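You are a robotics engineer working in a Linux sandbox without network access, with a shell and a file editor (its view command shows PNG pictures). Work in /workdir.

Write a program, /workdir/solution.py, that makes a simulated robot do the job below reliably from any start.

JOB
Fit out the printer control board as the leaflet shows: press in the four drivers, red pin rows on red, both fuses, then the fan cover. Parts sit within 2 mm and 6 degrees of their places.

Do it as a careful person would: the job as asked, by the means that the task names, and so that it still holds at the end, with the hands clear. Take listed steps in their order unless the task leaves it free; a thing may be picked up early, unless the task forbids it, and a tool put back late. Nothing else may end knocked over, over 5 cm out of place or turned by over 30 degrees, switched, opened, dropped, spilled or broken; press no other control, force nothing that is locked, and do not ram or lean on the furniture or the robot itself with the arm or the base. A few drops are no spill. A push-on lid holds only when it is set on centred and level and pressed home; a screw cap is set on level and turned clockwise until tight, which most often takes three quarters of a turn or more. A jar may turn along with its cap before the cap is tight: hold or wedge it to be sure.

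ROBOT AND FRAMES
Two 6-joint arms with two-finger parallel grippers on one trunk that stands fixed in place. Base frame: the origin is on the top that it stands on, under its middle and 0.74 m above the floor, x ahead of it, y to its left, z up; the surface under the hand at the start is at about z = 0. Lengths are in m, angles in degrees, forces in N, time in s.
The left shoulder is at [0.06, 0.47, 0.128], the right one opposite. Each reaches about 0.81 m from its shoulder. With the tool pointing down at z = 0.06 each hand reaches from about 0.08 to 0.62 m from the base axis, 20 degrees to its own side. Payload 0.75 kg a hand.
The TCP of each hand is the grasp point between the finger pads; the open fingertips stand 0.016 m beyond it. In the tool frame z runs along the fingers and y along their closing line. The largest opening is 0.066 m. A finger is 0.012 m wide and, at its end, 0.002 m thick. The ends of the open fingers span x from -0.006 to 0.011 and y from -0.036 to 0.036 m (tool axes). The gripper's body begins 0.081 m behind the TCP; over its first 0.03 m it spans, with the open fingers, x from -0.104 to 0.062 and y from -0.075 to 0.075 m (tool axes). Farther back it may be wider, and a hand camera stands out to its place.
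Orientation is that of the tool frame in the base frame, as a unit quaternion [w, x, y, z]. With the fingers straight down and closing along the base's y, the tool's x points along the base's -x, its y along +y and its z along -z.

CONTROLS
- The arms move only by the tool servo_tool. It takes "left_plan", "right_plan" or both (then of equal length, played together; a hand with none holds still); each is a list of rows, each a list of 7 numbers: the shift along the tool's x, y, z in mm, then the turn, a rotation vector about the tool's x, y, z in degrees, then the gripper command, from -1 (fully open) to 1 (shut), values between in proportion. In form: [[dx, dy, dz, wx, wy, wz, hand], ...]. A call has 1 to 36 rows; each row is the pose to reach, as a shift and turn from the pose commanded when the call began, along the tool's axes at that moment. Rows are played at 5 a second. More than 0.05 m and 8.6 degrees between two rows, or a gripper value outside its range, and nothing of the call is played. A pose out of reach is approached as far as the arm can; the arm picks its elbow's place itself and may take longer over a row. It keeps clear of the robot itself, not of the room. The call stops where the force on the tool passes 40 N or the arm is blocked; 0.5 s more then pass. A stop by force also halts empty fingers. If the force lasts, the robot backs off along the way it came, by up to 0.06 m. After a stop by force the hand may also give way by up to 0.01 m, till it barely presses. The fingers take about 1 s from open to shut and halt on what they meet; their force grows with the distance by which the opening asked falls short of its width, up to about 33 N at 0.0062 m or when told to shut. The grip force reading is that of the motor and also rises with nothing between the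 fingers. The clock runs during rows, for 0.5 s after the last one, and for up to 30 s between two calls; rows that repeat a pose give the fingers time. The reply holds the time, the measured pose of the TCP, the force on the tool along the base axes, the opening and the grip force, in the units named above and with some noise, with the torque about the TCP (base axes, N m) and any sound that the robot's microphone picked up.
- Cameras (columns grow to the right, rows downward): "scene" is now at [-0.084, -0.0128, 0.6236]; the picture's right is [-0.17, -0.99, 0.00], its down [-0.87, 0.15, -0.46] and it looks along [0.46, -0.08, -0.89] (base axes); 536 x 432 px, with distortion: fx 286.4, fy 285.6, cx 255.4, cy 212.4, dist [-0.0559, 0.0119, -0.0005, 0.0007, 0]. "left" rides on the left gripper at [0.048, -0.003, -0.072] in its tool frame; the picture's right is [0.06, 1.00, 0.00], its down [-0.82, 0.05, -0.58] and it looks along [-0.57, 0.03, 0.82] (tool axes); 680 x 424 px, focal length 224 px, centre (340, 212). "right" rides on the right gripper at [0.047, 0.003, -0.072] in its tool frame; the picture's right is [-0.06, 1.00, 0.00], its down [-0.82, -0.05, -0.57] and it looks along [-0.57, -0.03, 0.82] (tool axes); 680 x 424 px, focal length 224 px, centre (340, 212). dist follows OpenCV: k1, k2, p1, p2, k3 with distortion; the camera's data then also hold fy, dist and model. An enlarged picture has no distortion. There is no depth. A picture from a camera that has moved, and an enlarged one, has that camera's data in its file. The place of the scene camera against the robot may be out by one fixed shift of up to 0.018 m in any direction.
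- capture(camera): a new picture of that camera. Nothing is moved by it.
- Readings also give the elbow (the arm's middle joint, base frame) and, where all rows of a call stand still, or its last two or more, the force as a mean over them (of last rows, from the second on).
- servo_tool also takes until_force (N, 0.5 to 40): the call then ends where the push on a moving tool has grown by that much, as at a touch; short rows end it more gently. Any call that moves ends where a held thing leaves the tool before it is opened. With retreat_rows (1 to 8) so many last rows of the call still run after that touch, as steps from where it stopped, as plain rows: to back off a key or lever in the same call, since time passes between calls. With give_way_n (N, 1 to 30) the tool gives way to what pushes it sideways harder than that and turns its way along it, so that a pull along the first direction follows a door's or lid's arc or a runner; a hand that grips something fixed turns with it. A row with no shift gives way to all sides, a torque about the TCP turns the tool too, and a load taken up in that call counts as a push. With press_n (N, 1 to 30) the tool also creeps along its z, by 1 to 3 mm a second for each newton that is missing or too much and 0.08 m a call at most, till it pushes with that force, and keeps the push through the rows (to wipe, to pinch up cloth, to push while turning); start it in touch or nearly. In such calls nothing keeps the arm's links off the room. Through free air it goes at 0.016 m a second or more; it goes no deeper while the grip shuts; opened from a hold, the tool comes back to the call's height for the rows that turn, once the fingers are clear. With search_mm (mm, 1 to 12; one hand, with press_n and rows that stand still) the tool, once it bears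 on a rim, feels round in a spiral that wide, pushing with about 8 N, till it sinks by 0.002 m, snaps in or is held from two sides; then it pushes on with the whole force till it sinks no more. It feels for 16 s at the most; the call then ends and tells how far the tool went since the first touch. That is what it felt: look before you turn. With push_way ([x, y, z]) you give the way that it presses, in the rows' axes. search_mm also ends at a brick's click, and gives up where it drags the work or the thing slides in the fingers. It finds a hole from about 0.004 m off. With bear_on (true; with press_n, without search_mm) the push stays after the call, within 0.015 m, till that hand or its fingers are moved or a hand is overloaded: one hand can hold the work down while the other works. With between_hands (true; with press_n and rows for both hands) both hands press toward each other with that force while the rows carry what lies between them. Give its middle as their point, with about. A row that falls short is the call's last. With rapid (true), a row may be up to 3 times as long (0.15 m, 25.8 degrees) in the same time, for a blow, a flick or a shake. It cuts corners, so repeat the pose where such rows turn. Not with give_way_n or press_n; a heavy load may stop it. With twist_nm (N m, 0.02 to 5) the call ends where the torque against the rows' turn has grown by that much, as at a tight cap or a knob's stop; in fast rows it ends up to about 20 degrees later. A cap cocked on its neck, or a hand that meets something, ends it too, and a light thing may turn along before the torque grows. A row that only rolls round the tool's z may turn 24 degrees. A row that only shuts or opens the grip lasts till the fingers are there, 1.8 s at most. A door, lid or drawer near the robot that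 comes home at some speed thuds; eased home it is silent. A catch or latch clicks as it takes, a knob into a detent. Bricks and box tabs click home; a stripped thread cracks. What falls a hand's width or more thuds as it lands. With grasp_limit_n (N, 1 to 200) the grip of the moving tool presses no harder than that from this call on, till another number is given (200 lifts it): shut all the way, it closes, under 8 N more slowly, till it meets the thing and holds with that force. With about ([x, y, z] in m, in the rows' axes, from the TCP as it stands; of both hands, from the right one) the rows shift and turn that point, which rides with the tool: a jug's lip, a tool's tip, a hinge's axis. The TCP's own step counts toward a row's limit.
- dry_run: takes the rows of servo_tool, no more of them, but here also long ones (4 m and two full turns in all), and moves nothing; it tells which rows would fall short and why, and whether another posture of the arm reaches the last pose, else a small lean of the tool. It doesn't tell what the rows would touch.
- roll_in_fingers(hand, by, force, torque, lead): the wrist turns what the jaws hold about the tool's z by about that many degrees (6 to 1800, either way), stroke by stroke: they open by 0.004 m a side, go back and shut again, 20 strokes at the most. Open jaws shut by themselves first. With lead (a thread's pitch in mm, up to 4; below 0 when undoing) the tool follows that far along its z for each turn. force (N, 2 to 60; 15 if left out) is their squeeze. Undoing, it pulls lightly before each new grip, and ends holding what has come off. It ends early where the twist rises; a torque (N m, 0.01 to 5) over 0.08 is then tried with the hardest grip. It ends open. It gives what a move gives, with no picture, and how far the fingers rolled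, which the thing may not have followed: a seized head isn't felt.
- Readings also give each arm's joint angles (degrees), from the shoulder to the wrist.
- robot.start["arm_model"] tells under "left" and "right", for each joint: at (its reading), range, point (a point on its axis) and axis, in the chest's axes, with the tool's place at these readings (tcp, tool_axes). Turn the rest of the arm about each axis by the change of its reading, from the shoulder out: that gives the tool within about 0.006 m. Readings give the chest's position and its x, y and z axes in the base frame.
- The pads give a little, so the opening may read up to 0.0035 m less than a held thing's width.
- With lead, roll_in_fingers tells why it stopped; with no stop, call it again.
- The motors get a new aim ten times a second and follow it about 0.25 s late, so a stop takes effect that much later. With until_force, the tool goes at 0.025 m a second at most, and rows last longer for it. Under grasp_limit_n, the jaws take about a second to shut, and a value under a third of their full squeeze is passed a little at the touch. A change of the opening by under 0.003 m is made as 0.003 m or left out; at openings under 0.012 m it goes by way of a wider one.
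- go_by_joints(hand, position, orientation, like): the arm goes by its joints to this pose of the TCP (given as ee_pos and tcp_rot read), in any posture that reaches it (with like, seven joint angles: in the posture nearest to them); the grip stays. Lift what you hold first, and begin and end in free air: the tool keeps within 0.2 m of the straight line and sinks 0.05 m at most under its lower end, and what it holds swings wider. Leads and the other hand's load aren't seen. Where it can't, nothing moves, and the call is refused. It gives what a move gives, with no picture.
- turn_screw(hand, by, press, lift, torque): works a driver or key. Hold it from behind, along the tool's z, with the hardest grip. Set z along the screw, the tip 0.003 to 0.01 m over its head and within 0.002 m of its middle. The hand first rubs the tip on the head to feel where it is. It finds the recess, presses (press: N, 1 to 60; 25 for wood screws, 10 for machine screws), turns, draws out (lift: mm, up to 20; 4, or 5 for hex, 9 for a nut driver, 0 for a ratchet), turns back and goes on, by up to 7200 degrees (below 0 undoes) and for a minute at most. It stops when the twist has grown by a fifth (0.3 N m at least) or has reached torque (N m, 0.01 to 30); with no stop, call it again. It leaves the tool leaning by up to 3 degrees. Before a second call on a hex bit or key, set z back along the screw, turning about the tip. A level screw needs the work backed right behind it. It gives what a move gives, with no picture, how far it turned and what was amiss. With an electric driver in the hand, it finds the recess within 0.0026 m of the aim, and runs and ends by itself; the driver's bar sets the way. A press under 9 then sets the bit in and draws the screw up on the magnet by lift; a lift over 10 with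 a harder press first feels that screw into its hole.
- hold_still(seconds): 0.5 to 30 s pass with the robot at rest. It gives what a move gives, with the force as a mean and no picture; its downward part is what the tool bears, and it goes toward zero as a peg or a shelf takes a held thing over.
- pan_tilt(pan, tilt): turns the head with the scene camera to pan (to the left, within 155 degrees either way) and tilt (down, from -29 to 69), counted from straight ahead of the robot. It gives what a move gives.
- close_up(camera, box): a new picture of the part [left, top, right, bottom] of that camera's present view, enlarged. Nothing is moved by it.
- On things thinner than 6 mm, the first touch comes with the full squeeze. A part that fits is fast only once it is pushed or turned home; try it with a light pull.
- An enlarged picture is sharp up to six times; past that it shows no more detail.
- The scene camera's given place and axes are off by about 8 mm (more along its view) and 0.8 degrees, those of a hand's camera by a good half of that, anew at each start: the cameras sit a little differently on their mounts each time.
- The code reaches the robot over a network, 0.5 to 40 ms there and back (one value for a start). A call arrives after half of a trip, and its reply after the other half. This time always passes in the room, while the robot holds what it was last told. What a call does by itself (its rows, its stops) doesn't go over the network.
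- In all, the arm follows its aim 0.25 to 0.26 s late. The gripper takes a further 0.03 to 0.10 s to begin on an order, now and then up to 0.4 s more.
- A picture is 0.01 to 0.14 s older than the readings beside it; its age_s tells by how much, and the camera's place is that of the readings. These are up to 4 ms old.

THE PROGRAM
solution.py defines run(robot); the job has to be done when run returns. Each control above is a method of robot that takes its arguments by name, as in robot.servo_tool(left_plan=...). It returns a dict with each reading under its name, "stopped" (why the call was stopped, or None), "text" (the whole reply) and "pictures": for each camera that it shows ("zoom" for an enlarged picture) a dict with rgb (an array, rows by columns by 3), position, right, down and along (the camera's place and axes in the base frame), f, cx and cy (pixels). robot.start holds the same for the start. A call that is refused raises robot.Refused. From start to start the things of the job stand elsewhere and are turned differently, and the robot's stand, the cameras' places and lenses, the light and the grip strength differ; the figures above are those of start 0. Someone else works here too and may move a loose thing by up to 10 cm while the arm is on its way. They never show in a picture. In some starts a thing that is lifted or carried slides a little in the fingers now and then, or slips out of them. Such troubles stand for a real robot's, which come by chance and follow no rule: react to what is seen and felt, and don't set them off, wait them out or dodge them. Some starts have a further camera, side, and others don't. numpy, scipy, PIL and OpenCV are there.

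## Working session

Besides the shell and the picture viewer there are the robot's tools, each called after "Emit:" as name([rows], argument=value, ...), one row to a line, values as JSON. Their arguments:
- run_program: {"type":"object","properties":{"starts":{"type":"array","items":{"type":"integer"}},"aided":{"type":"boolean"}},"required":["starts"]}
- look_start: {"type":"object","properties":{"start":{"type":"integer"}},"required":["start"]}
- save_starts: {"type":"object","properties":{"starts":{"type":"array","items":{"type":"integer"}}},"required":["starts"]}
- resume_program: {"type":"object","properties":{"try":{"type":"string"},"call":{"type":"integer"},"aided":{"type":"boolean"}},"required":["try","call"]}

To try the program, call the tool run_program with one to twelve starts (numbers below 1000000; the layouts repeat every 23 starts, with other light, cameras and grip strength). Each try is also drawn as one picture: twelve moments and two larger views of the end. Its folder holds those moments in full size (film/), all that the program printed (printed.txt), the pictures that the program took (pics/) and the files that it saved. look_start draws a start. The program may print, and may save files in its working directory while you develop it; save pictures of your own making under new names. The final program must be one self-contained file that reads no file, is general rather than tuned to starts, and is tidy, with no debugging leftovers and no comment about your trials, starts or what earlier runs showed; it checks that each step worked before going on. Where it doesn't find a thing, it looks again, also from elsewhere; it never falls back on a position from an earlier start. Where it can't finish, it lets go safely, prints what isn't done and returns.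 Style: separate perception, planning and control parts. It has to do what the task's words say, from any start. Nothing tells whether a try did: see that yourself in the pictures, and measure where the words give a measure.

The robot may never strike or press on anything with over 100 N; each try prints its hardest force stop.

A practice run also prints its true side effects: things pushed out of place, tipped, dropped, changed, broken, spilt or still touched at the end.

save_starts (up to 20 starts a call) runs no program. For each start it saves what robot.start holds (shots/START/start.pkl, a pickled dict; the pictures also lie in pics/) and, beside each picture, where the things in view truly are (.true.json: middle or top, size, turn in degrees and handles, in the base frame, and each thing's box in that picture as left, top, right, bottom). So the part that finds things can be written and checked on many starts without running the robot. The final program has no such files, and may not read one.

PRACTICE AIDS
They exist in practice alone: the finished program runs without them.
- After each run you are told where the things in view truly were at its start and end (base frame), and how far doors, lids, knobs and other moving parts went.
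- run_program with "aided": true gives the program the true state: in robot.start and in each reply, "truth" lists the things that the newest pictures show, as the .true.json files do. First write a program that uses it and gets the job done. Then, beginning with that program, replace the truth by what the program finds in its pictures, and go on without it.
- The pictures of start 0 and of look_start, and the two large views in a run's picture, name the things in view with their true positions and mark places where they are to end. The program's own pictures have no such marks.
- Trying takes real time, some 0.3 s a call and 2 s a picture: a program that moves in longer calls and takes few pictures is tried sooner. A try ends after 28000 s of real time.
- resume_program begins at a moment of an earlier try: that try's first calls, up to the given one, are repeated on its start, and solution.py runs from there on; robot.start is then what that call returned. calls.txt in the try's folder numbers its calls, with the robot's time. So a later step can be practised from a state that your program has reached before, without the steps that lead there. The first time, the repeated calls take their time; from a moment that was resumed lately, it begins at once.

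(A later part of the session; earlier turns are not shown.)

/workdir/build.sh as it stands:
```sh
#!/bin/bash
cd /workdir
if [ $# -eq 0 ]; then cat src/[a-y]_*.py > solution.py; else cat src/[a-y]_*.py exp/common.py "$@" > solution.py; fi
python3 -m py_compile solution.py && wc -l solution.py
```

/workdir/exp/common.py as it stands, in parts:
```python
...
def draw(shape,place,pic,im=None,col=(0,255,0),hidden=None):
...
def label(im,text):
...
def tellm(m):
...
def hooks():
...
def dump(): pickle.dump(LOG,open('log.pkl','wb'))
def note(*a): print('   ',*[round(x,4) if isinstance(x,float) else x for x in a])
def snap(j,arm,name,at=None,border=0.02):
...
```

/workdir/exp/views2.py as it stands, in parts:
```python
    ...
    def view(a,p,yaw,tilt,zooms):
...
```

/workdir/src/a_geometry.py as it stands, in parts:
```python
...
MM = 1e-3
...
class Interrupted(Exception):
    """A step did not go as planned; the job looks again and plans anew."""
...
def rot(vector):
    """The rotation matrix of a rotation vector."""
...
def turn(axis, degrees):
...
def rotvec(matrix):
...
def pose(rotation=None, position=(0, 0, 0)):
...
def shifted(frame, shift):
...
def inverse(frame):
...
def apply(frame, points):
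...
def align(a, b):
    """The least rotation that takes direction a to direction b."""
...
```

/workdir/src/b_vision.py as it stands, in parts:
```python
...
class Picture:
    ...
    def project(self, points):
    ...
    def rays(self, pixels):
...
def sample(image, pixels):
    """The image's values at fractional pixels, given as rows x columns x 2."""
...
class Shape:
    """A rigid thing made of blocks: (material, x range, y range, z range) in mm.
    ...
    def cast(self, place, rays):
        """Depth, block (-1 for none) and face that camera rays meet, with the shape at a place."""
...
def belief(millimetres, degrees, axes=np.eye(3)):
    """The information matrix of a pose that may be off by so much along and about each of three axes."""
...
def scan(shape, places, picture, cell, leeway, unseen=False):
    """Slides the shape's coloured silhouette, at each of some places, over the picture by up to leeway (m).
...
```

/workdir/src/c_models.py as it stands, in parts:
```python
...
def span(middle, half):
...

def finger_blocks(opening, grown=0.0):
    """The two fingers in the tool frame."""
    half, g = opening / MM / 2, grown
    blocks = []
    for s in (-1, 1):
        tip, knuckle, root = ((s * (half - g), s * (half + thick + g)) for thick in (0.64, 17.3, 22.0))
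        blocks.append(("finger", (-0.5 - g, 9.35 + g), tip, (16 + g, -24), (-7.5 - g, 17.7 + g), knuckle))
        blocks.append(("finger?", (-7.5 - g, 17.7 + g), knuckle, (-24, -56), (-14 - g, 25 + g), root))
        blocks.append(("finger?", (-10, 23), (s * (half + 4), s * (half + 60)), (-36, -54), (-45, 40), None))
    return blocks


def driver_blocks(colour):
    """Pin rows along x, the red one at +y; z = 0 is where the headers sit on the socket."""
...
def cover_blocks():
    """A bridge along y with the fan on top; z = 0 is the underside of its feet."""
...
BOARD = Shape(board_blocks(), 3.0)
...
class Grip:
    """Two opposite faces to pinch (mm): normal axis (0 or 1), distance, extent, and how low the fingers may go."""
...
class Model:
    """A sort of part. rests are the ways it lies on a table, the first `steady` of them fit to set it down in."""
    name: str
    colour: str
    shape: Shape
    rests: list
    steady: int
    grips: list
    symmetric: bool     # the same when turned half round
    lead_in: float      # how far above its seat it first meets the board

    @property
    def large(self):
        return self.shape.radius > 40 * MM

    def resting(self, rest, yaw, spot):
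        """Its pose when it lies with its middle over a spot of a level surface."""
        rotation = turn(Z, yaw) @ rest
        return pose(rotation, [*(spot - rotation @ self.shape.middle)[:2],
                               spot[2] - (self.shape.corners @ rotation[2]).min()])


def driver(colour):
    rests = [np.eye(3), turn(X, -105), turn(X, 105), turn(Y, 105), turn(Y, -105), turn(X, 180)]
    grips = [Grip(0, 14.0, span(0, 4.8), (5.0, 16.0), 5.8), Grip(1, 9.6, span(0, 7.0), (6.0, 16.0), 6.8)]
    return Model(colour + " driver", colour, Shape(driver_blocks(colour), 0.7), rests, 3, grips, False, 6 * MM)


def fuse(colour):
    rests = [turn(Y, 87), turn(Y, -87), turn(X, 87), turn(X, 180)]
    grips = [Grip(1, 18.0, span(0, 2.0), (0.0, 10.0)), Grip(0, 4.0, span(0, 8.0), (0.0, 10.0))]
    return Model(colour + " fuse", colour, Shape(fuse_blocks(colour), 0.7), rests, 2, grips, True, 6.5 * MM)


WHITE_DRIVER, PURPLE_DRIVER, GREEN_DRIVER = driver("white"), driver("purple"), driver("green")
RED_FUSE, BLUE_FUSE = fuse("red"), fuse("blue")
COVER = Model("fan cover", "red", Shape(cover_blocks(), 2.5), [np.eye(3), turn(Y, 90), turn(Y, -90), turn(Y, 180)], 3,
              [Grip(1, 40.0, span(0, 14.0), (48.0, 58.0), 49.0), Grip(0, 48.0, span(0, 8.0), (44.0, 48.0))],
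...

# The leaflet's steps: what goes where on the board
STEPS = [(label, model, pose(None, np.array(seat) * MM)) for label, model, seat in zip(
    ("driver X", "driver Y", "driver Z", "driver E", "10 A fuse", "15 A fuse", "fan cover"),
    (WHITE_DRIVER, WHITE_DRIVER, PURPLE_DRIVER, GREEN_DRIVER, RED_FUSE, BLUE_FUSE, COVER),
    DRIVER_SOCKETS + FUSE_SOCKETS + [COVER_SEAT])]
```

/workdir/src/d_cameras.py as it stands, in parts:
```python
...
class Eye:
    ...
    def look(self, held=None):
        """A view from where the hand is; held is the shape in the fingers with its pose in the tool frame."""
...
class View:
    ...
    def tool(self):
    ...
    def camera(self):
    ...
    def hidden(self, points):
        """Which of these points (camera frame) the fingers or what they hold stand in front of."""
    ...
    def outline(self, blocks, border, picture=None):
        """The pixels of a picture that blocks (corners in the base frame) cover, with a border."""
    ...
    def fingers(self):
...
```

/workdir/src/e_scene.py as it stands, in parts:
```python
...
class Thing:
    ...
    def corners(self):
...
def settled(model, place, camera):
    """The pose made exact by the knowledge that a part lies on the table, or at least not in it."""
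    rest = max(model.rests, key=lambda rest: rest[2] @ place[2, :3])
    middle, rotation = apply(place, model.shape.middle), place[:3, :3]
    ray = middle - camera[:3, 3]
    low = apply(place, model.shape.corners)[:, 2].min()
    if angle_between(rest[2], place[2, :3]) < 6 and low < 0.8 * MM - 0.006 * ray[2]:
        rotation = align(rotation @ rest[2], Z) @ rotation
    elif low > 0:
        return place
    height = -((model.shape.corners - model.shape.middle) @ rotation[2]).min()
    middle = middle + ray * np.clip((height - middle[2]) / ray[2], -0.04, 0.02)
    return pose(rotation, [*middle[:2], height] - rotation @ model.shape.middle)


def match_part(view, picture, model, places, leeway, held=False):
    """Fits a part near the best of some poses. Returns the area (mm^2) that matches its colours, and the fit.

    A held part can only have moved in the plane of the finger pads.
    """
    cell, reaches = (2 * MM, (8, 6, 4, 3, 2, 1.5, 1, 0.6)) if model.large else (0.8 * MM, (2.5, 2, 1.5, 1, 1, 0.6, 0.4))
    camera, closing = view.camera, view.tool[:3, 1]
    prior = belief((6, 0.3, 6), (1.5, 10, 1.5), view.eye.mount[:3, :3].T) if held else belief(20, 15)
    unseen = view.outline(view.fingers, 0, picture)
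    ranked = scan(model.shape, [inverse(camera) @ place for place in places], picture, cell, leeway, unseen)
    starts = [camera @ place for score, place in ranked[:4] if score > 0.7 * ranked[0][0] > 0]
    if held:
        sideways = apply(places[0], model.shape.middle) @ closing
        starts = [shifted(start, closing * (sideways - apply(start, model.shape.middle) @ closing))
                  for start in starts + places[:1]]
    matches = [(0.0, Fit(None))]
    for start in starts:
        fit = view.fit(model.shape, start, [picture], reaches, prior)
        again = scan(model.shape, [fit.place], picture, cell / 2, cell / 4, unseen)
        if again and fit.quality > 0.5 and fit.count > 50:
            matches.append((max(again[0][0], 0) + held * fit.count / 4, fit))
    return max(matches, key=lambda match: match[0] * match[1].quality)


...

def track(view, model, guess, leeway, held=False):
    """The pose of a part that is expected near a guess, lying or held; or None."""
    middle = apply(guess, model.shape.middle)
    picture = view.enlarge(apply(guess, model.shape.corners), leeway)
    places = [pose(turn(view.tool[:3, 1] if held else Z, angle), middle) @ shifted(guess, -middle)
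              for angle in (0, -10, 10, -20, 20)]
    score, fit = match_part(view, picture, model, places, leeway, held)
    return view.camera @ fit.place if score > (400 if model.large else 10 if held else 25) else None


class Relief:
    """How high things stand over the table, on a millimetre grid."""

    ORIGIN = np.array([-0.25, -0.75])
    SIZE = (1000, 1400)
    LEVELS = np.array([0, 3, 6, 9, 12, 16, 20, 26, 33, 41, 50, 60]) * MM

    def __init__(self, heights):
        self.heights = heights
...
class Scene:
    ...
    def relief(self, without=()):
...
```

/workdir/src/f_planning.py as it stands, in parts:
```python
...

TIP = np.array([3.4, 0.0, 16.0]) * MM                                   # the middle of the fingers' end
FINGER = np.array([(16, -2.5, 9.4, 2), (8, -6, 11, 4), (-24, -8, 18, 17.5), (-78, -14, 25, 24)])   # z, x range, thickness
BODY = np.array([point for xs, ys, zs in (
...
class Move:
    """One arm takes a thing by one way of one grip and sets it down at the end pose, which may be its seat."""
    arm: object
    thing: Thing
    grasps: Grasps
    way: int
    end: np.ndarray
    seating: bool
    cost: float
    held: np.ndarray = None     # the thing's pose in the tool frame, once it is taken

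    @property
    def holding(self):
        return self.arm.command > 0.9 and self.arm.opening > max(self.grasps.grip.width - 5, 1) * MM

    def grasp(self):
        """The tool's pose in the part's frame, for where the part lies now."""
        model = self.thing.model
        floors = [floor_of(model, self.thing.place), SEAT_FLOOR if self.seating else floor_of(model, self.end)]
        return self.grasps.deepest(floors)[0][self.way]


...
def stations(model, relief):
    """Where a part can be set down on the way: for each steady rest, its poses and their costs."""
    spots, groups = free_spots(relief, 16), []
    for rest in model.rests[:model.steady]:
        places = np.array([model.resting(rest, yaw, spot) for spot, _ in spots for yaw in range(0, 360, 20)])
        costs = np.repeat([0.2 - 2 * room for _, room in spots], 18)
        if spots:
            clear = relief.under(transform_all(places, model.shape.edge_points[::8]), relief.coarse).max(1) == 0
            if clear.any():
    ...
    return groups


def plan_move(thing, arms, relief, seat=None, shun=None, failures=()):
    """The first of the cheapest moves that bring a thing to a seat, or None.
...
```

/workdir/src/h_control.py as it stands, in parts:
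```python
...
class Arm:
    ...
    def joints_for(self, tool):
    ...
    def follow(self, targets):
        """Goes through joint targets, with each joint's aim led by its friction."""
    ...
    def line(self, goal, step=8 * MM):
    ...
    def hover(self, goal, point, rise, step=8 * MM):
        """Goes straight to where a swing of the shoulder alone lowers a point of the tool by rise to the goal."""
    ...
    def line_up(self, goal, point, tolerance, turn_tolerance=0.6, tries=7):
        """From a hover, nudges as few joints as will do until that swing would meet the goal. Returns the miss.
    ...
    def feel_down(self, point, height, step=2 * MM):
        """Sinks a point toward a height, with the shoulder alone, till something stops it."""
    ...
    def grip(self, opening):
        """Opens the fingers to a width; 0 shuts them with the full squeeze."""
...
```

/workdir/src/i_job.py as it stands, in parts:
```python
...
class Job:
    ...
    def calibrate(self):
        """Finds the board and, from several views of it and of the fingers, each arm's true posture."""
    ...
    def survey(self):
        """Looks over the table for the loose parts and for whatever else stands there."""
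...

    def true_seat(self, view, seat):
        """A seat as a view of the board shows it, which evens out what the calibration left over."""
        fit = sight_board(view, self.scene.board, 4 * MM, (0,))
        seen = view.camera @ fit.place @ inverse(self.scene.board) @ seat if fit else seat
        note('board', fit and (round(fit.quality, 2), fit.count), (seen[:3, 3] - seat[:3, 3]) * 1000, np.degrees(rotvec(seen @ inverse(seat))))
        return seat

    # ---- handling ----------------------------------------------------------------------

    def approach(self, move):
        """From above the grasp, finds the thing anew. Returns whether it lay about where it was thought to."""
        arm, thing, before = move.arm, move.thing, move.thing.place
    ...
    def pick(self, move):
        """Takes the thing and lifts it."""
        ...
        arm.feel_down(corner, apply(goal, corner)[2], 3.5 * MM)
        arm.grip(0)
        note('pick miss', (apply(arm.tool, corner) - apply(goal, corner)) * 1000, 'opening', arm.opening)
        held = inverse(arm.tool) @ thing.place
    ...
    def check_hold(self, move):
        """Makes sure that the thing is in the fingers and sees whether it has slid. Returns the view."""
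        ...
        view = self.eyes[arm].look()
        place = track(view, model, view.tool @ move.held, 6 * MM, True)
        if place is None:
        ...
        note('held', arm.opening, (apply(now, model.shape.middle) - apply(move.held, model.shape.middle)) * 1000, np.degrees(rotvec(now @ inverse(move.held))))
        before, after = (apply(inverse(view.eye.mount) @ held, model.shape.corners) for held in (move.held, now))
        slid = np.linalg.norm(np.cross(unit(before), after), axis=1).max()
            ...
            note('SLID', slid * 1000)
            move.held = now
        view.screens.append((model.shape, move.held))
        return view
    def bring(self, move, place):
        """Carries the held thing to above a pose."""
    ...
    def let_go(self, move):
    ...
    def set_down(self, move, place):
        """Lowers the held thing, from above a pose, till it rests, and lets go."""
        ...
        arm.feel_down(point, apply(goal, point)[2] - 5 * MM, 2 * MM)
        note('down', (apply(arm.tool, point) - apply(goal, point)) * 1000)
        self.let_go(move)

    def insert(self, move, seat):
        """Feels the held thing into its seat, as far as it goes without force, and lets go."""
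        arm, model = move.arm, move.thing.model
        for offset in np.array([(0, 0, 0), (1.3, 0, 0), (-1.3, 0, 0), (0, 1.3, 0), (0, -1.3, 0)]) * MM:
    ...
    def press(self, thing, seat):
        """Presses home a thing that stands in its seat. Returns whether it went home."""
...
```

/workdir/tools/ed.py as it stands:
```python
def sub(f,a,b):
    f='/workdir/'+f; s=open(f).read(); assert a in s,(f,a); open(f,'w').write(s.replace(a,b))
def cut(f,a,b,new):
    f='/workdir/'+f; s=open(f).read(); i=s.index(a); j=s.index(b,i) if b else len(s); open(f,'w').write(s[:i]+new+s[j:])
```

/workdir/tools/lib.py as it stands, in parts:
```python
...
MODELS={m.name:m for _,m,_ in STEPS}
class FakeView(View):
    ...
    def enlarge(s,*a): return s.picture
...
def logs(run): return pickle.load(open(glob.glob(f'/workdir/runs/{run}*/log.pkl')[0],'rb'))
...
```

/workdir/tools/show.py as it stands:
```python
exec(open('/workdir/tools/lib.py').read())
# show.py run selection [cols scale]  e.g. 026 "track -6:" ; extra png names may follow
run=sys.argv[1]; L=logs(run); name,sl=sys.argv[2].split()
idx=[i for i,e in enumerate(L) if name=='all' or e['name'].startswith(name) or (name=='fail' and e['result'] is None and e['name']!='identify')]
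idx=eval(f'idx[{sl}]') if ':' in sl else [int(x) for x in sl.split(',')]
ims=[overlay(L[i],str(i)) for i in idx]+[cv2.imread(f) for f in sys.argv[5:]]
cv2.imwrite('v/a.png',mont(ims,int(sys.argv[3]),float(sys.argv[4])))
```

```bash
cd /workdir; cat > /tmp/p.py <<'E'
exec(open('/workdir/tools/ed.py').read())
sub('src/c_models.py','''rests are the ways it lies on a table, the first `steady` of them fit to set it down in."""''','''rests are the ways it lies on a table; from each of its landings it settles safely into one."""''')
sub('src/c_models.py','    steady: int\n','    landings: list\n')
sub('src/c_models.py','''    return Model(colour + " driver", colour, Shape(driver_blocks(colour), 0.7), rests, 3, grips''','''    landings = [turn(X, angle) for angle in (14, -14, 105, -105)]
    return Model(colour + " driver", colour, Shape(driver_blocks(colour), 0.7), rests, landings, grips''')
sub('src/c_models.py','rests, 2, grips','rests, rests[:2], grips')
cut('src/c_models.py','COVER = Model','# The leaflet','''COVER = cover()

''')
sub('src/c_models.py','''WHITE_DRIVER, PURPLE''','''def cover():
    rests = [np.eye(3), turn(Y, 90), turn(Y, -90), turn(Y, 180)]
    grips = [Grip(1, 40.0, span(0, 14.0), (48.0, 58.0), 49.0), Grip(0, 48.0, span(0, 8.0), (44.0, 48.0))]
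    return Model("fan cover", "red", Shape(cover_blocks(), 2.5), rests, rests[:3], grips, True, 12.5 * MM)


WHITE_DRIVER, PURPLE''')
sub('src/c_models.py','''                               spot[2] - (self.shape.corners @ rotation[2]).min()])
''','''                               spot[2] - (self.shape.corners @ rotation[2]).min()])

    def nearest_rest(self, place):
        """The orientation into which it sinks from a pose, on a level surface."""
        rest = max(self.rests, key=lambda rest: rest[2] @ place[2, :3])
        return align(place[:3, :3] @ rest[2], Z) @ place[:3, :3]
''')
sub('src/e_scene.py','''    rest = max(model.rests, key=lambda rest: rest[2] @ place[2, :3])
    middle, rotation = apply(place, model.shape.middle), place[:3, :3]
''','''    middle, rotation, rest = apply(place, model.shape.middle), place[:3, :3], model.nearest_rest(place)
''')
sub('src/e_scene.py','''        rotation = align(rotation @ rest[2], Z) @ rotation''','''        rotation = rest''')
sub('src/e_scene.py','belief((6, 0.3, 6), (1.5, 10, 1.5)','belief((6, 0.8, 6), (1.5, 10, 1.5)')
sub('src/f_planning.py','for rest in model.rests[:model.steady]:','for rest in model.landings:')
sub('src/f_planning.py','for each steady rest','for each of its landings')
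cut('src/i_job.py','    def true_seat','    # ---- handling','''    def true_seat(self, view, seat):
        """A seat as a view of the board shows it, which evens out what the calibration left over."""
        board = self.scene.board
        pictures = [view.enlarge(apply(board, BOARD.corners)), view.enlarge(seat[:3, 3], 25 * MM)]
        fit = view.fit(BOARD, board, pictures, (3, 2, 1.5, 1, 0.6, 0.5), belief(1.0, 0.4))
        seen = view.camera @ fit.place @ inverse(board) @ seat
        note('board', round(fit.quality, 2), fit.count, (seen[:3, 3] - seat[:3, 3]) * 1000, np.degrees(rotvec(seen @ inverse(seat))))
        keep(view, BOARD, fit.place, pictures[1], 'seat')
        return seen if fit.quality > 0.5 and fit.count > 60 else seat

''')
cut('src/i_job.py','        before, after = (apply(inverse(view.eye.mount)','        view.screens.append','''        move.held = now
''')
sub('src/i_job.py','''        note('down', (apply(arm.tool, point) - apply(goal, point)) * 1000)
        self.let_go(move)
''','''        note('down', (apply(arm.tool, point) - apply(goal, point)) * 1000)
        self.let_go(move)
        thing = move.thing
        if thing.corners[:, 2].min() < 3 * MM:
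            thing.place = thing.model.resting(thing.model.nearest_rest(thing.place), 0, thing.middle * [1, 1, 0])
''')
E
python3 /tmp/p.py
cat >> exp/common.py <<'E'
def keep(view,shape,place,pic,name):
    t=view.eye.arm.reply['t']
    cv2.imwrite(f'{name}{t:04.0f}.jpg',label(draw(shape,place,pic,hidden=view.hidden),f'{name} {t:.0f}'))
E
cat > exp/e7.py <<'E'
def run(robot):
    hooks()
    try: run2(robot)
    finally: dump()
def run2(robot):
    global BEST_LEAN
    j=Job(robot); j.calibrate(); j.survey(); sc=j.scene
    for (label_,model,seat),lean in ((STEPS[4],-20),(STEPS[5],20)):
        BEST_LEAN=turn(Y,lean)[:,2]
        thing=[t for t in sc.loose if t.model is model][0]
        m=plan_move(thing,j.arms,sc.relief([thing]),sc.board@seat); print(tellm(m))
        assert m.seating
        j.approach(m); j.pick(m); j.check_hold(m); j.bring(m,m.end); v=j.check_hold(m); S=j.true_seat(v,m.end); arm=m.arm
        S=pose(m.end[:3,:3],S[:3,3])
        def rep():
            P=inverse(S)@arm.tool@m.held; return apply(P,[0,0,-model.lead_in])*1000+[0,0,6.5]
        for off in [(0,0),(0.7,0),(-0.7,0),(0,0.7),(0,-0.7),(1.4,0),(-1.4,0),(0,0)]:
            point=apply(m.held,[0,0,-model.lead_in])
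            entry=S@pose(None,np.array([*off,0])*MM+Z*(model.lead_in-1.0*MM))@inverse(m.held)
            arm.hover(entry,point,4*MM,5*MM); arm.line_up(entry,point,0.3*MM)
            arm.feel_down(point,S[2,3]-5*MM,1.5*MM); a=rep(); f1=arm.force
            snap(j,arm,f'in{arm.reply["t"]:.0f}')
            start=arm.tool; out=[]
            for d in (2,4,6):
                arm.follow([arm.joints_for(shifted(start,-Z*d*MM))]); out.append(rep())
            print(off,a,*out,f1[2],arm.force[2],arm.reply.get('heard'))
            arm.line(shifted(arm.tool,Z*(12*MM-out[-1][2]*MM)),3*MM)
            j.check_hold(m)
        j.bring(m,thing.place); j.set_down(m,thing.place)
E
./build.sh exp/e7.py
```

```text
  File "solution.py", line 576
    (WHITE_DRIVER, def cover():
                   ^^^
SyntaxError: invalid syntax
```

Emit:
run_program(starts=[0])

```text
start 0: the program crashed; ended at 0 s after 0 calls; force stops 0; side effects: none; picture: runs/030_start0/film.png
truly, at the start (base frame, m): white motor driver middle [0.406, -0.221, 0.008], turned -156.0 degrees; white motor driver middle [0.138, -0.162, 0.008], turned -119.0 degrees; purple motor driver middle [0.329, -0.172, 0.008], turned 161.0 degrees; green motor driver middle [0.407, -0.117, 0.008], turned -51.0 degrees; red blade fuse middle [0.395, -0.186, 0.002], turned -135.0 degrees; blue blade fuse middle [0.292, 0.098, 0.002], turned -90.0 degrees; fan cover middle [0.246, 0.178, 0.024], turned 178.0 degrees; control board leaflet middle [0.598, -0.006, 0.133], turned -86.0 degrees; yellow air duct middle [0.364, 0.231, 0.011], turned -90.0 degrees; green air duct middle [0.42, 0.241, 0.011], turned -90.0 degrees; fuse holder middle [0.235, -0.198, 0.006], turned -90.0 degrees; fan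 shroud middle [0.39, 0.31, 0.023], turned -90.0 degrees; carriage front plate middle [0.27, 0.325, 0.014], turned -90.0 degrees; hot end middle [0.403, 0.375, 0.011], turned -90.0 degrees
truly, at the end (base frame, m): white motor driver middle [0.406, -0.221, 0.008], turned -156.0 degrees; white motor driver middle [0.138, -0.162, 0.008], turned -119.0 degrees; purple motor driver middle [0.329, -0.172, 0.008], turned 161.0 degrees; green motor driver middle [0.407, -0.117, 0.008], turned -51.0 degrees; red blade fuse middle [0.395, -0.186, 0.002], turned -135.0 degrees; blue blade fuse middle [0.292, 0.098, 0.002], turned -90.0 degrees; fan cover middle [0.246, 0.178, 0.024], turned 178.0 degrees; control board leaflet middle [0.598, -0.006, 0.133], turned -86.0 degrees; yellow air duct middle [0.364, 0.231, 0.011], turned -90.0 degrees; green air duct middle [0.42, 0.241, 0.011], turned -90.0 degrees; fuse holder middle [0.235, -0.198, 0.006], turned -90.0 degrees; fan shroud middle [0.39, 0.31, 0.023], turned -90.0 degrees; carriage front plate middle [0.27, 0.325, 0.014], turned -90.0 degrees; hot end middle [0.403, 0.375, 0.011], turned -90.0 degrees
Traceback (most recent call last):
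  File "solution.py", line 576
    (WHITE_DRIVER, def cover():
                   ^^^
SyntaxError: invalid syntax
```

```bash
cd /workdir; sed -i 's/assert a in s,(f,a)/assert s.count(a)==1,(f,a,s.count(a))/' tools/ed.py; cat > /tmp/p.py <<'E'
exec(open('/workdir/tools/ed.py').read())
cut('src/c_models.py','    (WHITE_DRIVER, def cover','_DRIVER, GREEN_DRIVER, RED_FUSE','    (WHITE_DRIVER, WHITE_DRIVER, PURPLE')
E
python3 /tmp/p.py; tail -22 src/c_models.py; ./build.sh exp/e7.py; python3 -m pyflakes solution.py 2>&1 | head
```

```text
def fuse(colour):
    rests = [turn(Y, 87), turn(Y, -87), turn(X, 87), turn(X, 180)]
    grips = [Grip(1, 18.0, span(0, 2.0), (0.0, 10.0)), Grip(0, 4.0, span(0, 8.0), (0.0, 10.0))]
    return Model(colour + " fuse", colour, Shape(fuse_blocks(colour), 0.7), rests, rests[:2], grips, True, 6.5 * MM)


def cover():
    rests = [np.eye(3), turn(Y, 90), turn(Y, -90), turn(Y, 180)]
    grips = [Grip(1, 40.0, span(0, 14.0), (48.0, 58.0), 49.0), Grip(0, 48.0, span(0, 8.0), (44.0, 48.0))]
    return Model("fan cover", "red", Shape(cover_blocks(), 2.5), rests, rests[:3], grips, True, 12.5 * MM)


WHITE_DRIVER, PURPLE_DRIVER, GREEN_DRIVER = driver("white"), driver("purple"), driver("green")
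RED_FUSE, BLUE_FUSE = fuse("red"), fuse("blue")
COVER = cover()

# The leaflet's steps: what goes where on the board
STEPS = [(label, model, pose(None, np.array(seat) * MM)) for label, model, seat in zip(
    ("driver X", "driver Y", "driver Z", "driver E", "10 A fuse", "15 A fuse", "fan cover"),
    (WHITE_DRIVER, WHITE_DRIVER, PURPLE_DRIVER, GREEN_DRIVER, RED_FUSE, BLUE_FUSE, COVER),
    DRIVER_SOCKETS + FUSE_SOCKETS + [COVER_SEAT])]
1806 solution.py
python3.13: No module named pyflakes
```

Emit:
run_program(starts=[0])

```text
start 0: the program crashed; ended at 285 s after 286 calls; force stops 0; side effects: fuse blue is still touched; picture: runs/031_start0/film.png
truly, at the start (base frame, m): white motor driver middle [0.406, -0.221, 0.008], turned -156.0 degrees; white motor driver middle [0.138, -0.162, 0.008], turned -119.0 degrees; purple motor driver middle [0.329, -0.172, 0.008], turned 161.0 degrees; green motor driver middle [0.407, -0.117, 0.008], turned -51.0 degrees; red blade fuse middle [0.395, -0.186, 0.002], turned -135.0 degrees; blue blade fuse middle [0.292, 0.098, 0.002], turned -90.0 degrees; fan cover middle [0.246, 0.178, 0.024], turned 178.0 degrees; control board leaflet middle [0.598, -0.006, 0.133], turned -86.0 degrees; yellow air duct middle [0.364, 0.231, 0.011], turned -90.0 degrees; green air duct middle [0.42, 0.241, 0.011], turned -90.0 degrees; fuse holder middle [0.235, -0.198, 0.006], turned -90.0 degrees; fan shroud middle [0.39, 0.31, 0.023], turned -90.0 degrees; carriage front plate middle [0.27, 0.325, 0.014], turned -90.0 degrees; hot end middle [0.403, 0.375, 0.011], turned -90.0 degrees
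truly, at the end (base frame, m): white motor driver middle [0.324, -0.264, 0.008], turned -132.0 degrees; white motor driver middle [0.138, -0.162, 0.008], turned -119.0 degrees; purple motor driver middle [0.329, -0.172, 0.008], turned 161.0 degrees; green motor driver middle [0.407, -0.117, 0.008], turned -51.0 degrees; red blade fuse middle [0.396, -0.185, 0.002], turned -135.0 degrees; blue blade fuse middle [0.275, -0.026, 0.069], turned 90.0 degrees; fan cover middle [0.246, 0.178, 0.024], turned 178.0 degrees; fuse holder middle [0.235, -0.198, 0.006], turned -90.0 degrees; yellow air duct middle [0.364, 0.231, 0.011], turned -90.0 degrees; green air duct middle [0.42, 0.241, 0.011], turned -90.0 degrees; control board leaflet middle [0.598, -0.006, 0.133], turned -86.0 degrees; carriage front plate middle [0.27, 0.325, 0.014], turned -90.0 degrees; fan shroud middle [0.39, 0.31, 0.023], turned -90.0 degrees; hot end middle [0.403, 0.375, 0.011], turned -90.0 degrees
right grip1 tilt 43->-44 to SEAT cost 2.54
    again 0.7371 0.0299
    pick miss [-0.79  0.27 -0.06] opening 0.0179
    held 0.0179 [-0.5  -0.24  0.62] [ 0.18 -0.8  -0.71]
    held 0.0179 [-0.16 -0.05  0.89] [-0.26 -0.51  0.59]
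    board 0.83 455 [0.48 0.22 0.4 ] [-0.53  0.07 -0.18]
(0, 0) [-0.04  0.19  5.64] [0.02 0.13 5.46] [0.05 0.   4.8 ] [0.19 0.21 4.81] 4.9 9.7 None
    held 0.0179 [-0.15  0.05 -0.12] [ 0.05 -1.43 -0.03]
(0.7, 0) [0.47 0.18 5.37] [0.48 0.19 5.06] [0.73 0.15 4.71] [0.67 0.27 4.68] 4.9 8.7 None
    held 0.0179 [-0.19 -0.01 -0.65] [ 0.11 -3.04 -0.26]
(-0.7, 0) [-0.21  0.    5.5 ] [-0.17  0.31  5.21] [-0.15  0.29  5.12] [0.1  0.32 5.04] 4.6 8.9 None
    held 0.0179 [-0.48  0.11  0.41] [-0.06 -2.54 -0.08]
(0, 0.7) [0.03 0.3  6.32] [0.03 0.33 6.32] [0.03 0.29 6.22] [0.43 0.51 6.2 ] 7.6 10.7 None
    held 0.0179 [ 0.29 -0.05 -3.02] [ 0.02 -7.01 -0.25]
(0, -0.7) [-0.29 -0.14  8.52] [-0.3  -0.03  8.52] [-0.31  2.    8.31] [-0.36  0.68  9.09] 7.8 10.2 None
    held 0.0179 [ 0.1   0.01 -0.19] [ 0.03  0.19 -0.05]
(1.4, 0) [1.98 0.24 6.86] [1.95 0.42 6.76] [1.82 1.82 6.66] [1.75 2.15 6.76] 6.2 11.2 None
    held 0.0179 [-0.37  0.08  2.85] [ 0.06  6.05 -0.05]
(-1.4, 0) [-0.71  0.05  4.6 ] [-0.71  0.15  4.38] [-0.29  0.16  4.38] [-0.16  0.18  4.28] 6.3 10.7 None
    held 0.0179 [ 0.69 -0.06 -2.69] [-0.05 -3.   -0.16]
(0, 0) [0.14 0.66 7.23] [0.54 1.63 7.3 ] [0.88 1.89 7.16] [0.96 1.92 7.24] 8.2 11.6 None
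    held 0.0179 [-0.67  0.11  2.69] [ 0.06  2.95 -0.11]
    down [ 1.61 -0.16 -0.35]
left grip1 tilt -43->44 to SEAT cost 2.56
    again 0.8791 0.4955
    pick miss [-0.3  -2.13  0.61] opening 0.0179
    held 0.0179 [-0.07  0.1   0.39] [-0.08  2.2   0.1 ]
Traceback (most recent call last):
  File "solution.py", line 1780, in run
    try: run2(robot)
         ~~~~^^^^^^^
  File "solution.py", line 1790, in run2
    j.approach(m); j.pick(m); j.check_hold(m); j.bring(m,m.end); v=j.check_hold(m); S=j.true_seat(v,m.end); arm=m.arm
                                                                   ~~~~~~~~~~~~^^^
  File "solution.py", line 1575, in check_hold
    raise Interrupted(f"the {model.name} is not seen in the fingers")
<run_path>.Interrupted: the blue fuse is not seen in the fingers
```

```bash
cd /workdir; r=runs/031_start0; ls $r/*.png $r/*.jpg; f=($r/in*.png); python3 tools/show.py 031 "track -2:" 2 1.1 ${f[0]} ${f[6]} $r/seat*.jpg ${f[4]}
```

```text
runs/031_start0/film.png
runs/031_start0/in151.png
runs/031_start0/in165.png
runs/031_start0/in179.png
runs/031_start0/in188.png
runs/031_start0/in197.png
runs/031_start0/in207.png
runs/031_start0/in220.png
runs/031_start0/in230.png
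runs/031_start0/seat0144.jpg
```

View /workdir/v/a.png

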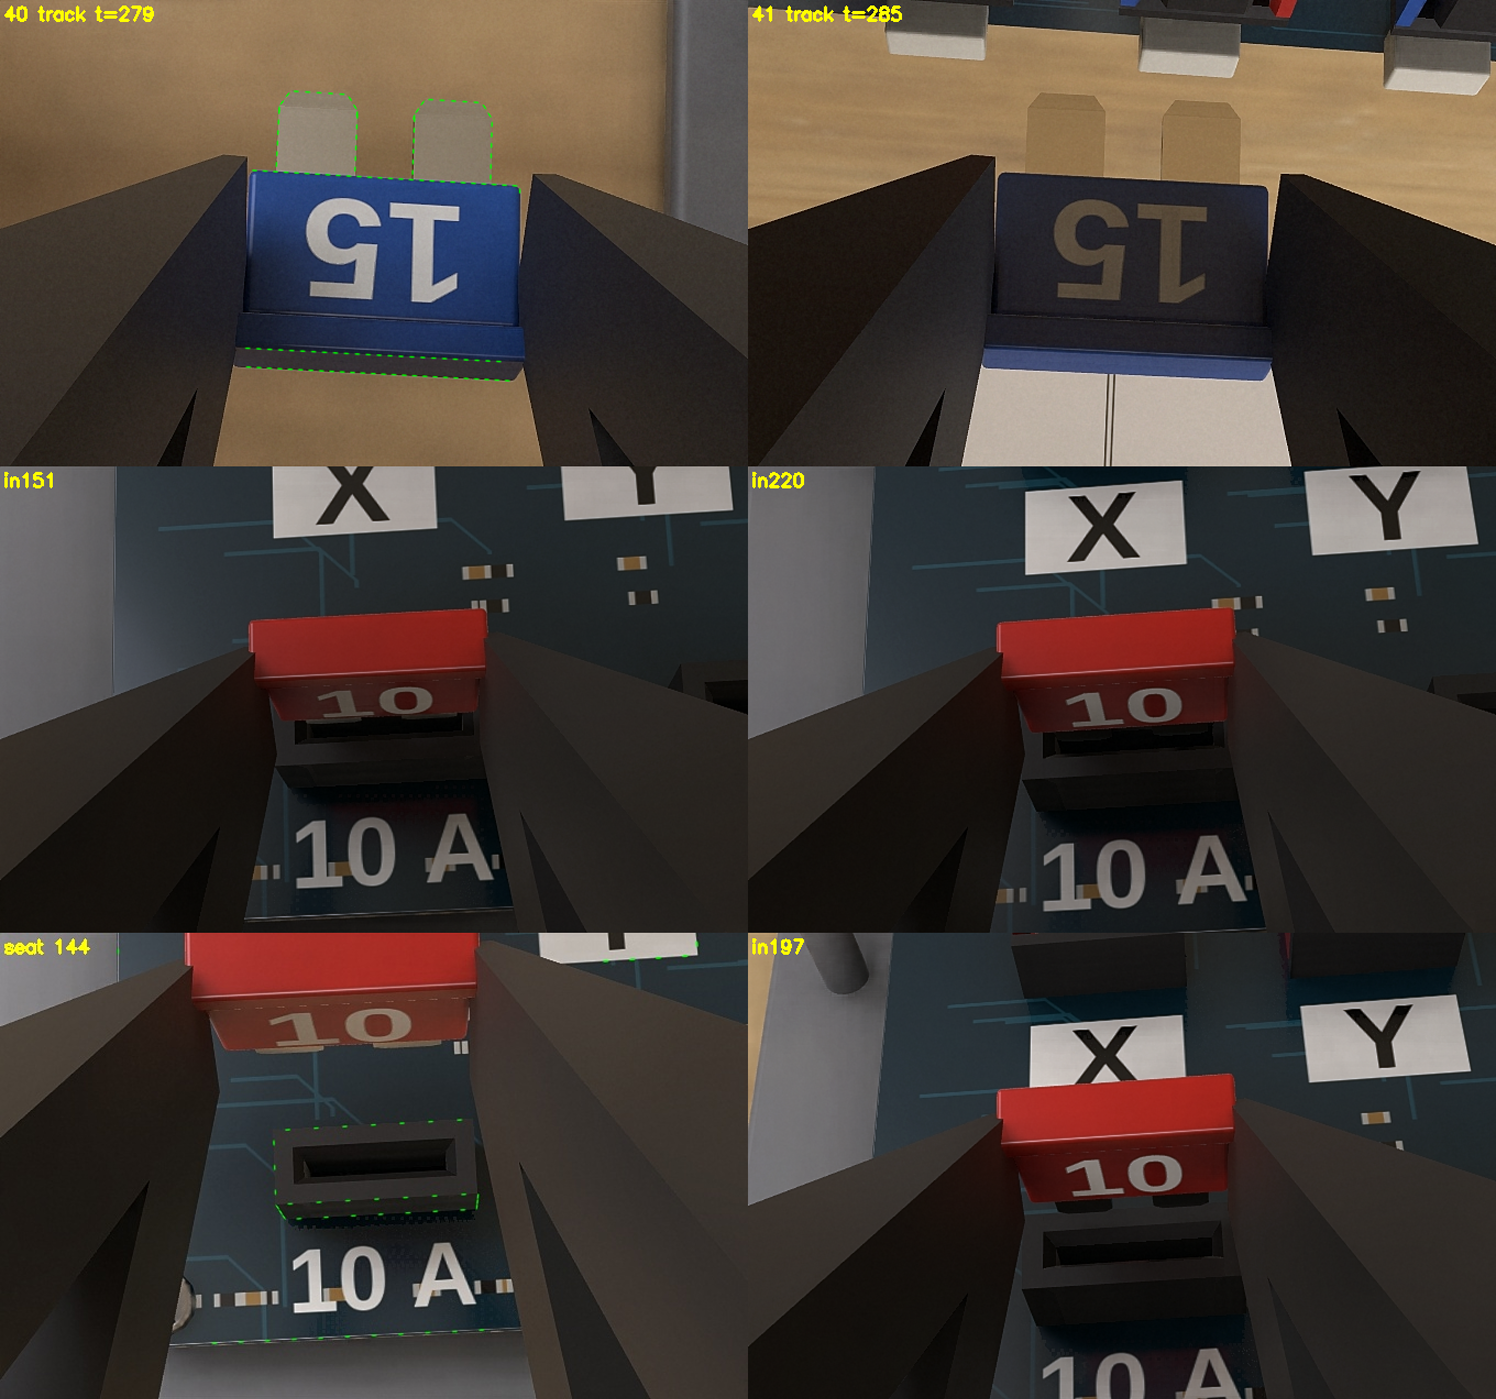

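```bash
cd /workdir; cat > /tmp/p.py <<'E'
exec(open('/workdir/tools/ed.py').read())
sub('src/e_scene.py','''class Relief:''','''def edge_field(picture, blur):
    """For each pixel the way that its edge runs, as a doubled angle; clear edges have length 1, whatever the light."""
    root = cv2.GaussianBlur(np.sqrt(picture.rgb + 0.02), (0, 0), blur)
    gx, gy = (cv2.Sobel(root, -1, *order) * blur for order in ((1, 0), (0, 1)))
    xx, xy, yy = ((a * b).sum(2) for a, b in ((gx, gx), (gx, gy), (gy, gy)))
    return np.dstack([xx - yy, 2 * xy]) / (xx + yy + 0.03)[..., None]


class Imprint:
    """The edges that a part showed as it was taken, laid on its shape. They tell how it has slid in the fingers."""

    def __init__(self, view, picture, shape, place):
        self.shape, self.random = shape, np.random.default_rng(0)
        place, ways = inverse(view.camera) @ place, edge_field(picture, 1.5)
        clear = (np.linalg.norm(ways, axis=2) > 0.6) & view.outline(apply(view.camera @ place, shape.corners), 3, picture)
        pixels = self.random.permutation(np.argwhere(clear & ~view.outline(view.fingers, 3, picture)))[:1500, ::-1]
        depths = np.min([shape.cast(place, picture.rays(pixels + step))[0]
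                         for step in ((0, 0), (3, 0), (-3, 0), (0, 3), (0, -3))], axis=0)
        pixels, depths = pixels[np.isfinite(depths)], depths[np.isfinite(depths)]
        self.points = apply(inverse(place), picture.rays(pixels) * depths[:, None])
        self.ways = ways[pixels[:, 1], pixels[:, 0]]

    def locate(self, view, held):
        """The part's pose in the tool frame, last known as held, and the share of the edges that are found there."""
        picture = view.enlarge(apply(view.tool @ held, self.shape.corners), 7 * MM)
        lens, points = inverse(view.eye.mount), apply(held, self.points) - TIP
        shown = np.flatnonzero(~view.hidden(apply(lens, points + TIP)))[:600]
        if len(shown) < 40:
            return held, 0.0
        points, ways = points[shown], self.ways[shown]
        usual = np.array([0.4 * MM, 0.3 * MM, 0.4 * MM, 0.004, 0.015, 0.01])
        sliding = usual * [10, 1, 10, 1, 7, 1]

        def agreement(motions, field):
            moved = points @ Rotation.from_rotvec(-motions[:, 3:]).as_matrix() + motions[:, None, :3] + TIP
            return np.sum(sample(field, picture.project(apply(lens, moved))) * ways, 2).sum(1) / np.sum(ways ** 2)

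        def worth(motions, field):
            still, slid = (0.5 * np.sum((motions / spread) ** 2, 1) for spread in (usual, sliding))
            return 100 * agreement(motions, field) - np.minimum(still, 5 + slid)

        coarse, fine = edge_field(picture, 4.0), edge_field(picture, 1.5)
        wide = self.random.normal(0, sliding, (6000, 6)) * [1, 0, 1, 0, 1, 0]
        results = []
        for start in [np.zeros(6), *wide[np.argsort(-worth(wide, coarse))[:4]]]:
            motions = start + self.random.normal(0, usual, (300, 6))
            for _ in range(8):
                best = motions[np.argsort(-worth(motions, fine))[:30]]
                motions = self.random.multivariate_normal(best[:10].mean(0), 1.5 * np.cov(best.T), 300)
            results.append(best.mean(0))
        motion = results[worth(np.array(results), fine).argmax()]
        return pose(rot(motion[3:]), TIP + motion[:3]) @ shifted(held, -TIP), float(agreement(motion[None], fine)[0])


class Relief:''')
sub('src/f_planning.py','''TIP = np.array([3.4, 0.0, 16.0]) * MM                                   # the middle of the fingers' end
''','')
sub('src/c_models.py','''def finger_blocks''','''TIP = np.array([3.4, 0.0, 16.0]) * MM     # the middle of the fingers' end, in the tool frame


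def finger_blocks''')
E
python3 /tmp/p.py
cat > dev/imp.py <<'E'
exec(open('/workdir/tools/lib.py').read())
def test(run,ref,others):
    L=logs(run); e=L[ref]; v=FakeView(e); m=MODELS[e['args'][0]]
    imp=Imprint(v,v.picture,m.shape,e['result']); held=inverse(v.tool)@e['result']
    print(run,ref,m.name,len(imp.points))
    for i in others:
        w=FakeView(L[i]); t0=time.process_time(); now,s=imp.locate(w,held)
        old='' if L[i]['result'] is None else (apply(inverse(w.tool)@L[i]['result'],m.shape.middle)-apply(held,m.shape.middle))*1000
        print(' ',i,round(s,2),(apply(now,m.shape.middle)-apply(held,m.shape.middle))*1000,np.degrees(rotvec(now@inverse(held))),'old',old,round(time.process_time()-t0,1))
print([(i,round(e['t'])) for i,e in enumerate(logs('031')) if e['name']=='track'])
test('031',29,range(29,39)); test('031',40,[41]); test('028',41,[42,44,45,46,47,48]); test('028',38,[39]); test('028',66,[67]); test('028',69,[70])
E
python3 dev/imp.py
```

```text
[(28, 126), (29, 137), (30, 144), (31, 156), (32, 170), (33, 184), (34, 192), (35, 201), (36, 212), (37, 225), (38, 235), (39, 266), (40, 279), (41, 285)]
031 29 red fuse 1490
  29 1.0 [-0.  0.  0.] [ 0.  0. -0.] old [0. 0. 0.] 0.9
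  30 0.96 [ 0.16 -0.07  0.22] [-0.04  0.02  0.61] old [-0.16 -0.05  0.89] 0.7
  31 0.98 [ 0.03 -0.05  0.18] [-0.02 -1.21  0.6 ] old [-0.31 -0.    0.78] 0.7
  32 0.98 [-0.65 -0.1   0.5 ] [-0.02 -4.82  0.38] old [-0.5  -0.02  0.12] 0.9
  33 0.99 [-0.63 -0.05  0.27] [ 0.   -5.5   0.14] old [-0.98  0.09  0.54] 0.7
  34 0.96 [-1.08 -0.05  0.55] [-0.01 -7.9  -0.09] old [-0.7   0.04 -2.48] 0.7
  35 0.99 [-0.96 -0.03  0.23] [-0.   -8.02 -0.07] old [-0.6   0.05 -2.67] 0.9
  36 0.98 [-0.98 -0.02  0.27] [ 0.01 -7.92 -0.04] old [-0.97  0.13  0.18] 0.7
  37 0.98 [-0.92 -0.02  0.32] [ 0.01 -7.67 -0.14] old [-0.28  0.07 -2.51] 0.7
  38 0.98 [-0.93 -0.    0.3 ] [-0.01 -7.86 -0.33] old [-0.95  0.18  0.17] 0.9
031 40 blue fuse 1494
  41 0.89 [-0.11  0.01  0.07] [-0.03  0.12 -0.08] old  0.7
028 41 white driver 1480
  42 0.86 [ 0.04 -0.02 -0.06] [-0.02 -0.04 -0.13] old [-0.4  -0.02  0.69] 0.7
  44 0.87 [ 0.1   0.01 -0.12] [ 0.02 -0.14 -0.02] old [-0.08  0.02  0.2 ] 0.9
  45 0.87 [-2.25  0.05  1.11] [ 0.03 -1.89 -0.03] old [-1.05  0.07 -0.68] 0.7
  46 0.86 [-2.52  0.07  1.07] [ 0.03 -3.15 -0.03] old [-1.48  0.1  -0.43] 0.7
  47 0.87 [-2.2   0.09  1.12] [ 0.04 -1.69 -0.14] old [-1.76  0.08  0.47] 0.8
  48 0.88 [-1.98  0.08  1.49] [ 0.03  0.16 -0.25] old [-2.12  0.05  1.77] 0.7
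028 38 white driver 1486
  39 0.91 [-0.07 -0.01  0.04] [ 0.05 -0.01 -0.03] old [-0.07 -0.    0.03] 0.7
028 66 fan cover 1462
  67 0.78 [0.66 0.06 0.7 ] [ 0.17  1.65 -0.36] old [0.94 0.07 1.25] 0.8
028 69 fan cover 1485
  70 0.83 [-0.17 -0.02 -0.05] [ 0.01 -0.14  0.06] old [-0.07 -0.15  0.09] 0.7
```

```bash
cd /workdir; cat > /tmp/p.py <<'E'
exec(open('/workdir/tools/ed.py').read())
cut('src/e_scene.py','def match_part','    matches = [','''def match_part(view, picture, model, places, leeway):
    """Fits a part near the best of some poses. Returns the area (mm^2) that matches its colours, and the fit."""
    cell, reaches = (2 * MM, (8, 6, 4, 3, 2, 1.5, 1, 0.6)) if model.large else (0.8 * MM, (2.5, 2, 1.5, 1, 1, 0.6, 0.4))
    unseen = view.outline(view.fingers, 0, picture)
    ranked = scan(model.shape, [inverse(view.camera) @ place for place in places], picture, cell, leeway, unseen)
''')
sub('src/e_scene.py','''    for start in starts:
        fit = view.fit(model.shape, start, [picture], reaches, prior)''','''    for start in [place for score, place in ranked[:4] if score > 0.7 * ranked[0][0] > 0]:
        fit = view.fit(model.shape, view.camera @ start, [picture], reaches)''')
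sub('src/e_scene.py','(max(again[0][0], 0) + held * fit.count / 4, fit)','(max(again[0][0], 0), fit)')
cut('src/e_scene.py','def track(','def edge_field','''def track(view, model, guess, leeway):
    """The pose of a part that is expected near a guess; or None."""
    middle = apply(guess, model.shape.middle)
    picture = view.enlarge(apply(guess, model.shape.corners), leeway)
    places = [pose(turn(Z, angle), middle) @ shifted(guess, -middle) for angle in (0, -10, 10, -20, 20)]
    score, fit = match_part(view, picture, model, places, leeway)
    return view.camera @ fit.place if score > (400 if model.large else 25) else None


''')
sub('src/e_scene.py','''    def __init__(self, view, picture, shape, place):
        self.shape, self.random = shape, np.random.default_rng(0)
        place, ways = inverse(view.camera) @ place, edge_field(picture, 1.5)
        clear = (np.linalg.norm(ways, axis=2) > 0.6) & view.outline(apply(view.camera @ place, shape.corners), 3, picture)
''','''    def __init__(self, view, thing):
        """Also brings the thing's pose up to date, in case that the fingers have nudged it."""
        shape, picture = thing.model.shape, view.enlarge(thing.corners, 7 * MM)
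        self.shape, self.random = shape, np.random.default_rng(0)
        lying = belief((1.0, 1.0, 0.2), (0.5, 0.5, 3.0), view.camera[:3, :3].T)
        fit = max((view.fit(shape, thing.place, [picture], reaches, lying)
                   for reaches in ((0.8, 0.5, 0.4), (4, 3, 2, 1.5, 1, 0.6, 0.4))), key=lambda fit: fit.quality * fit.count)
        keep(view, shape, fit.place, picture, 'take')
        note('take', fit.quality, fit.count, (apply(view.camera @ fit.place, shape.middle) - thing.middle) * 1000, np.degrees(rotvec(view.camera @ fit.place @ inverse(thing.place))))
        if fit.quality > 0.45:
            thing.place = view.camera @ fit.place
        place, ways = inverse(view.camera) @ thing.place, edge_field(picture, 1.5)
        clear = (np.linalg.norm(ways, axis=2) > 0.6) & view.outline(thing.corners, 3, picture)
''')
sub('src/f_planning.py','''    held: np.ndarray = None     # the thing's pose in the tool frame, once it is taken
''','''    held: np.ndarray = None     # the thing's pose in the tool frame, once it is taken
    imprint: Imprint = None
''')
sub('src/i_job.py','''        arm.grip(0)
        note('pick miss\'''','''        move.imprint = Imprint(self.eyes[arm].look(), thing)
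        arm.grip(0)
        note('pick miss\'''')
cut('src/i_job.py','        place = track(view, model, view.tool @ move.held','        view.screens.append','''        now, agreement = move.imprint.locate(view, move.held)
        note('held', arm.opening, agreement, (apply(now, model.shape.middle) - apply(move.held, model.shape.middle)) * 1000, np.degrees(rotvec(now @ inverse(move.held))))
        if agreement > 0.45:
            move.held = now
        elif move.seating:
            raise Interrupted(f"the {model.name} is not seen in the fingers")
''')
E
python3 /tmp/p.py
cat > exp/e8.py <<'E'
def run(robot):
    hooks()
    try: run2(robot)
    finally: dump()
def run2(robot):
    global BEST_LEAN
    j=Job(robot); j.calibrate(); j.survey(); sc=j.scene
    for (label_,model,seat),lean in ((STEPS[4],-20),(STEPS[5],20)):
        BEST_LEAN=turn(Y,lean)[:,2]
        thing=[t for t in sc.loose if t.model is model][0]
        m=plan_move(thing,j.arms,sc.relief([thing]),sc.board@seat); print(tellm(m))
        assert m.seating
        j.approach(m); j.pick(m); j.check_hold(m); j.bring(m,m.end); v=j.check_hold(m); S=j.true_seat(v,m.end); arm=m.arm
        S=pose(m.end[:3,:3],S[:3,3])
        def rep():
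            P=inverse(S)@arm.tool@m.held; return apply(P,[0,0,-model.lead_in])*1000+[0,0,6.5]
        point=apply(m.held,[0,0,-model.lead_in])
        entry=S@pose(None,Z*(model.lead_in-1.0*MM))@inverse(m.held)
        arm.hover(entry,point,4*MM,5*MM); arm.line_up(entry,point,0.3*MM)
        arm.feel_down(point,S[2,3]-8*MM,1.5*MM); print('stall',rep()); j.check_hold(m)
        snap(j,arm,f'in{arm.reply["t"]:.0f}')
        for F in (4,6,8,10,12,14,16,18,20):
            arm.lean(arm.q if F==4 else q,point,F,1)
            if F==4: q=arm.q
            print(F,rep(),arm.force,arm.reply.get('heard'))
            if F in (8,14): j.check_hold(m)
            if arm.reply.get('heard') or (model is RED_FUSE and F==6): break
        j.check_hold(m); snap(j,arm,f'in{arm.reply["t"]:.0f}')
        j.let_go(m); snap(j,arm,f'in{arm.reply["t"]:.0f}',S[:3,3])
        print(j.press(thing,S))
        snap(j,j.working,f'in{j.working.reply["t"]:.0f}',S[:3,3])
E
./build.sh exp/e8.py
```

```text
1864 solution.py
```

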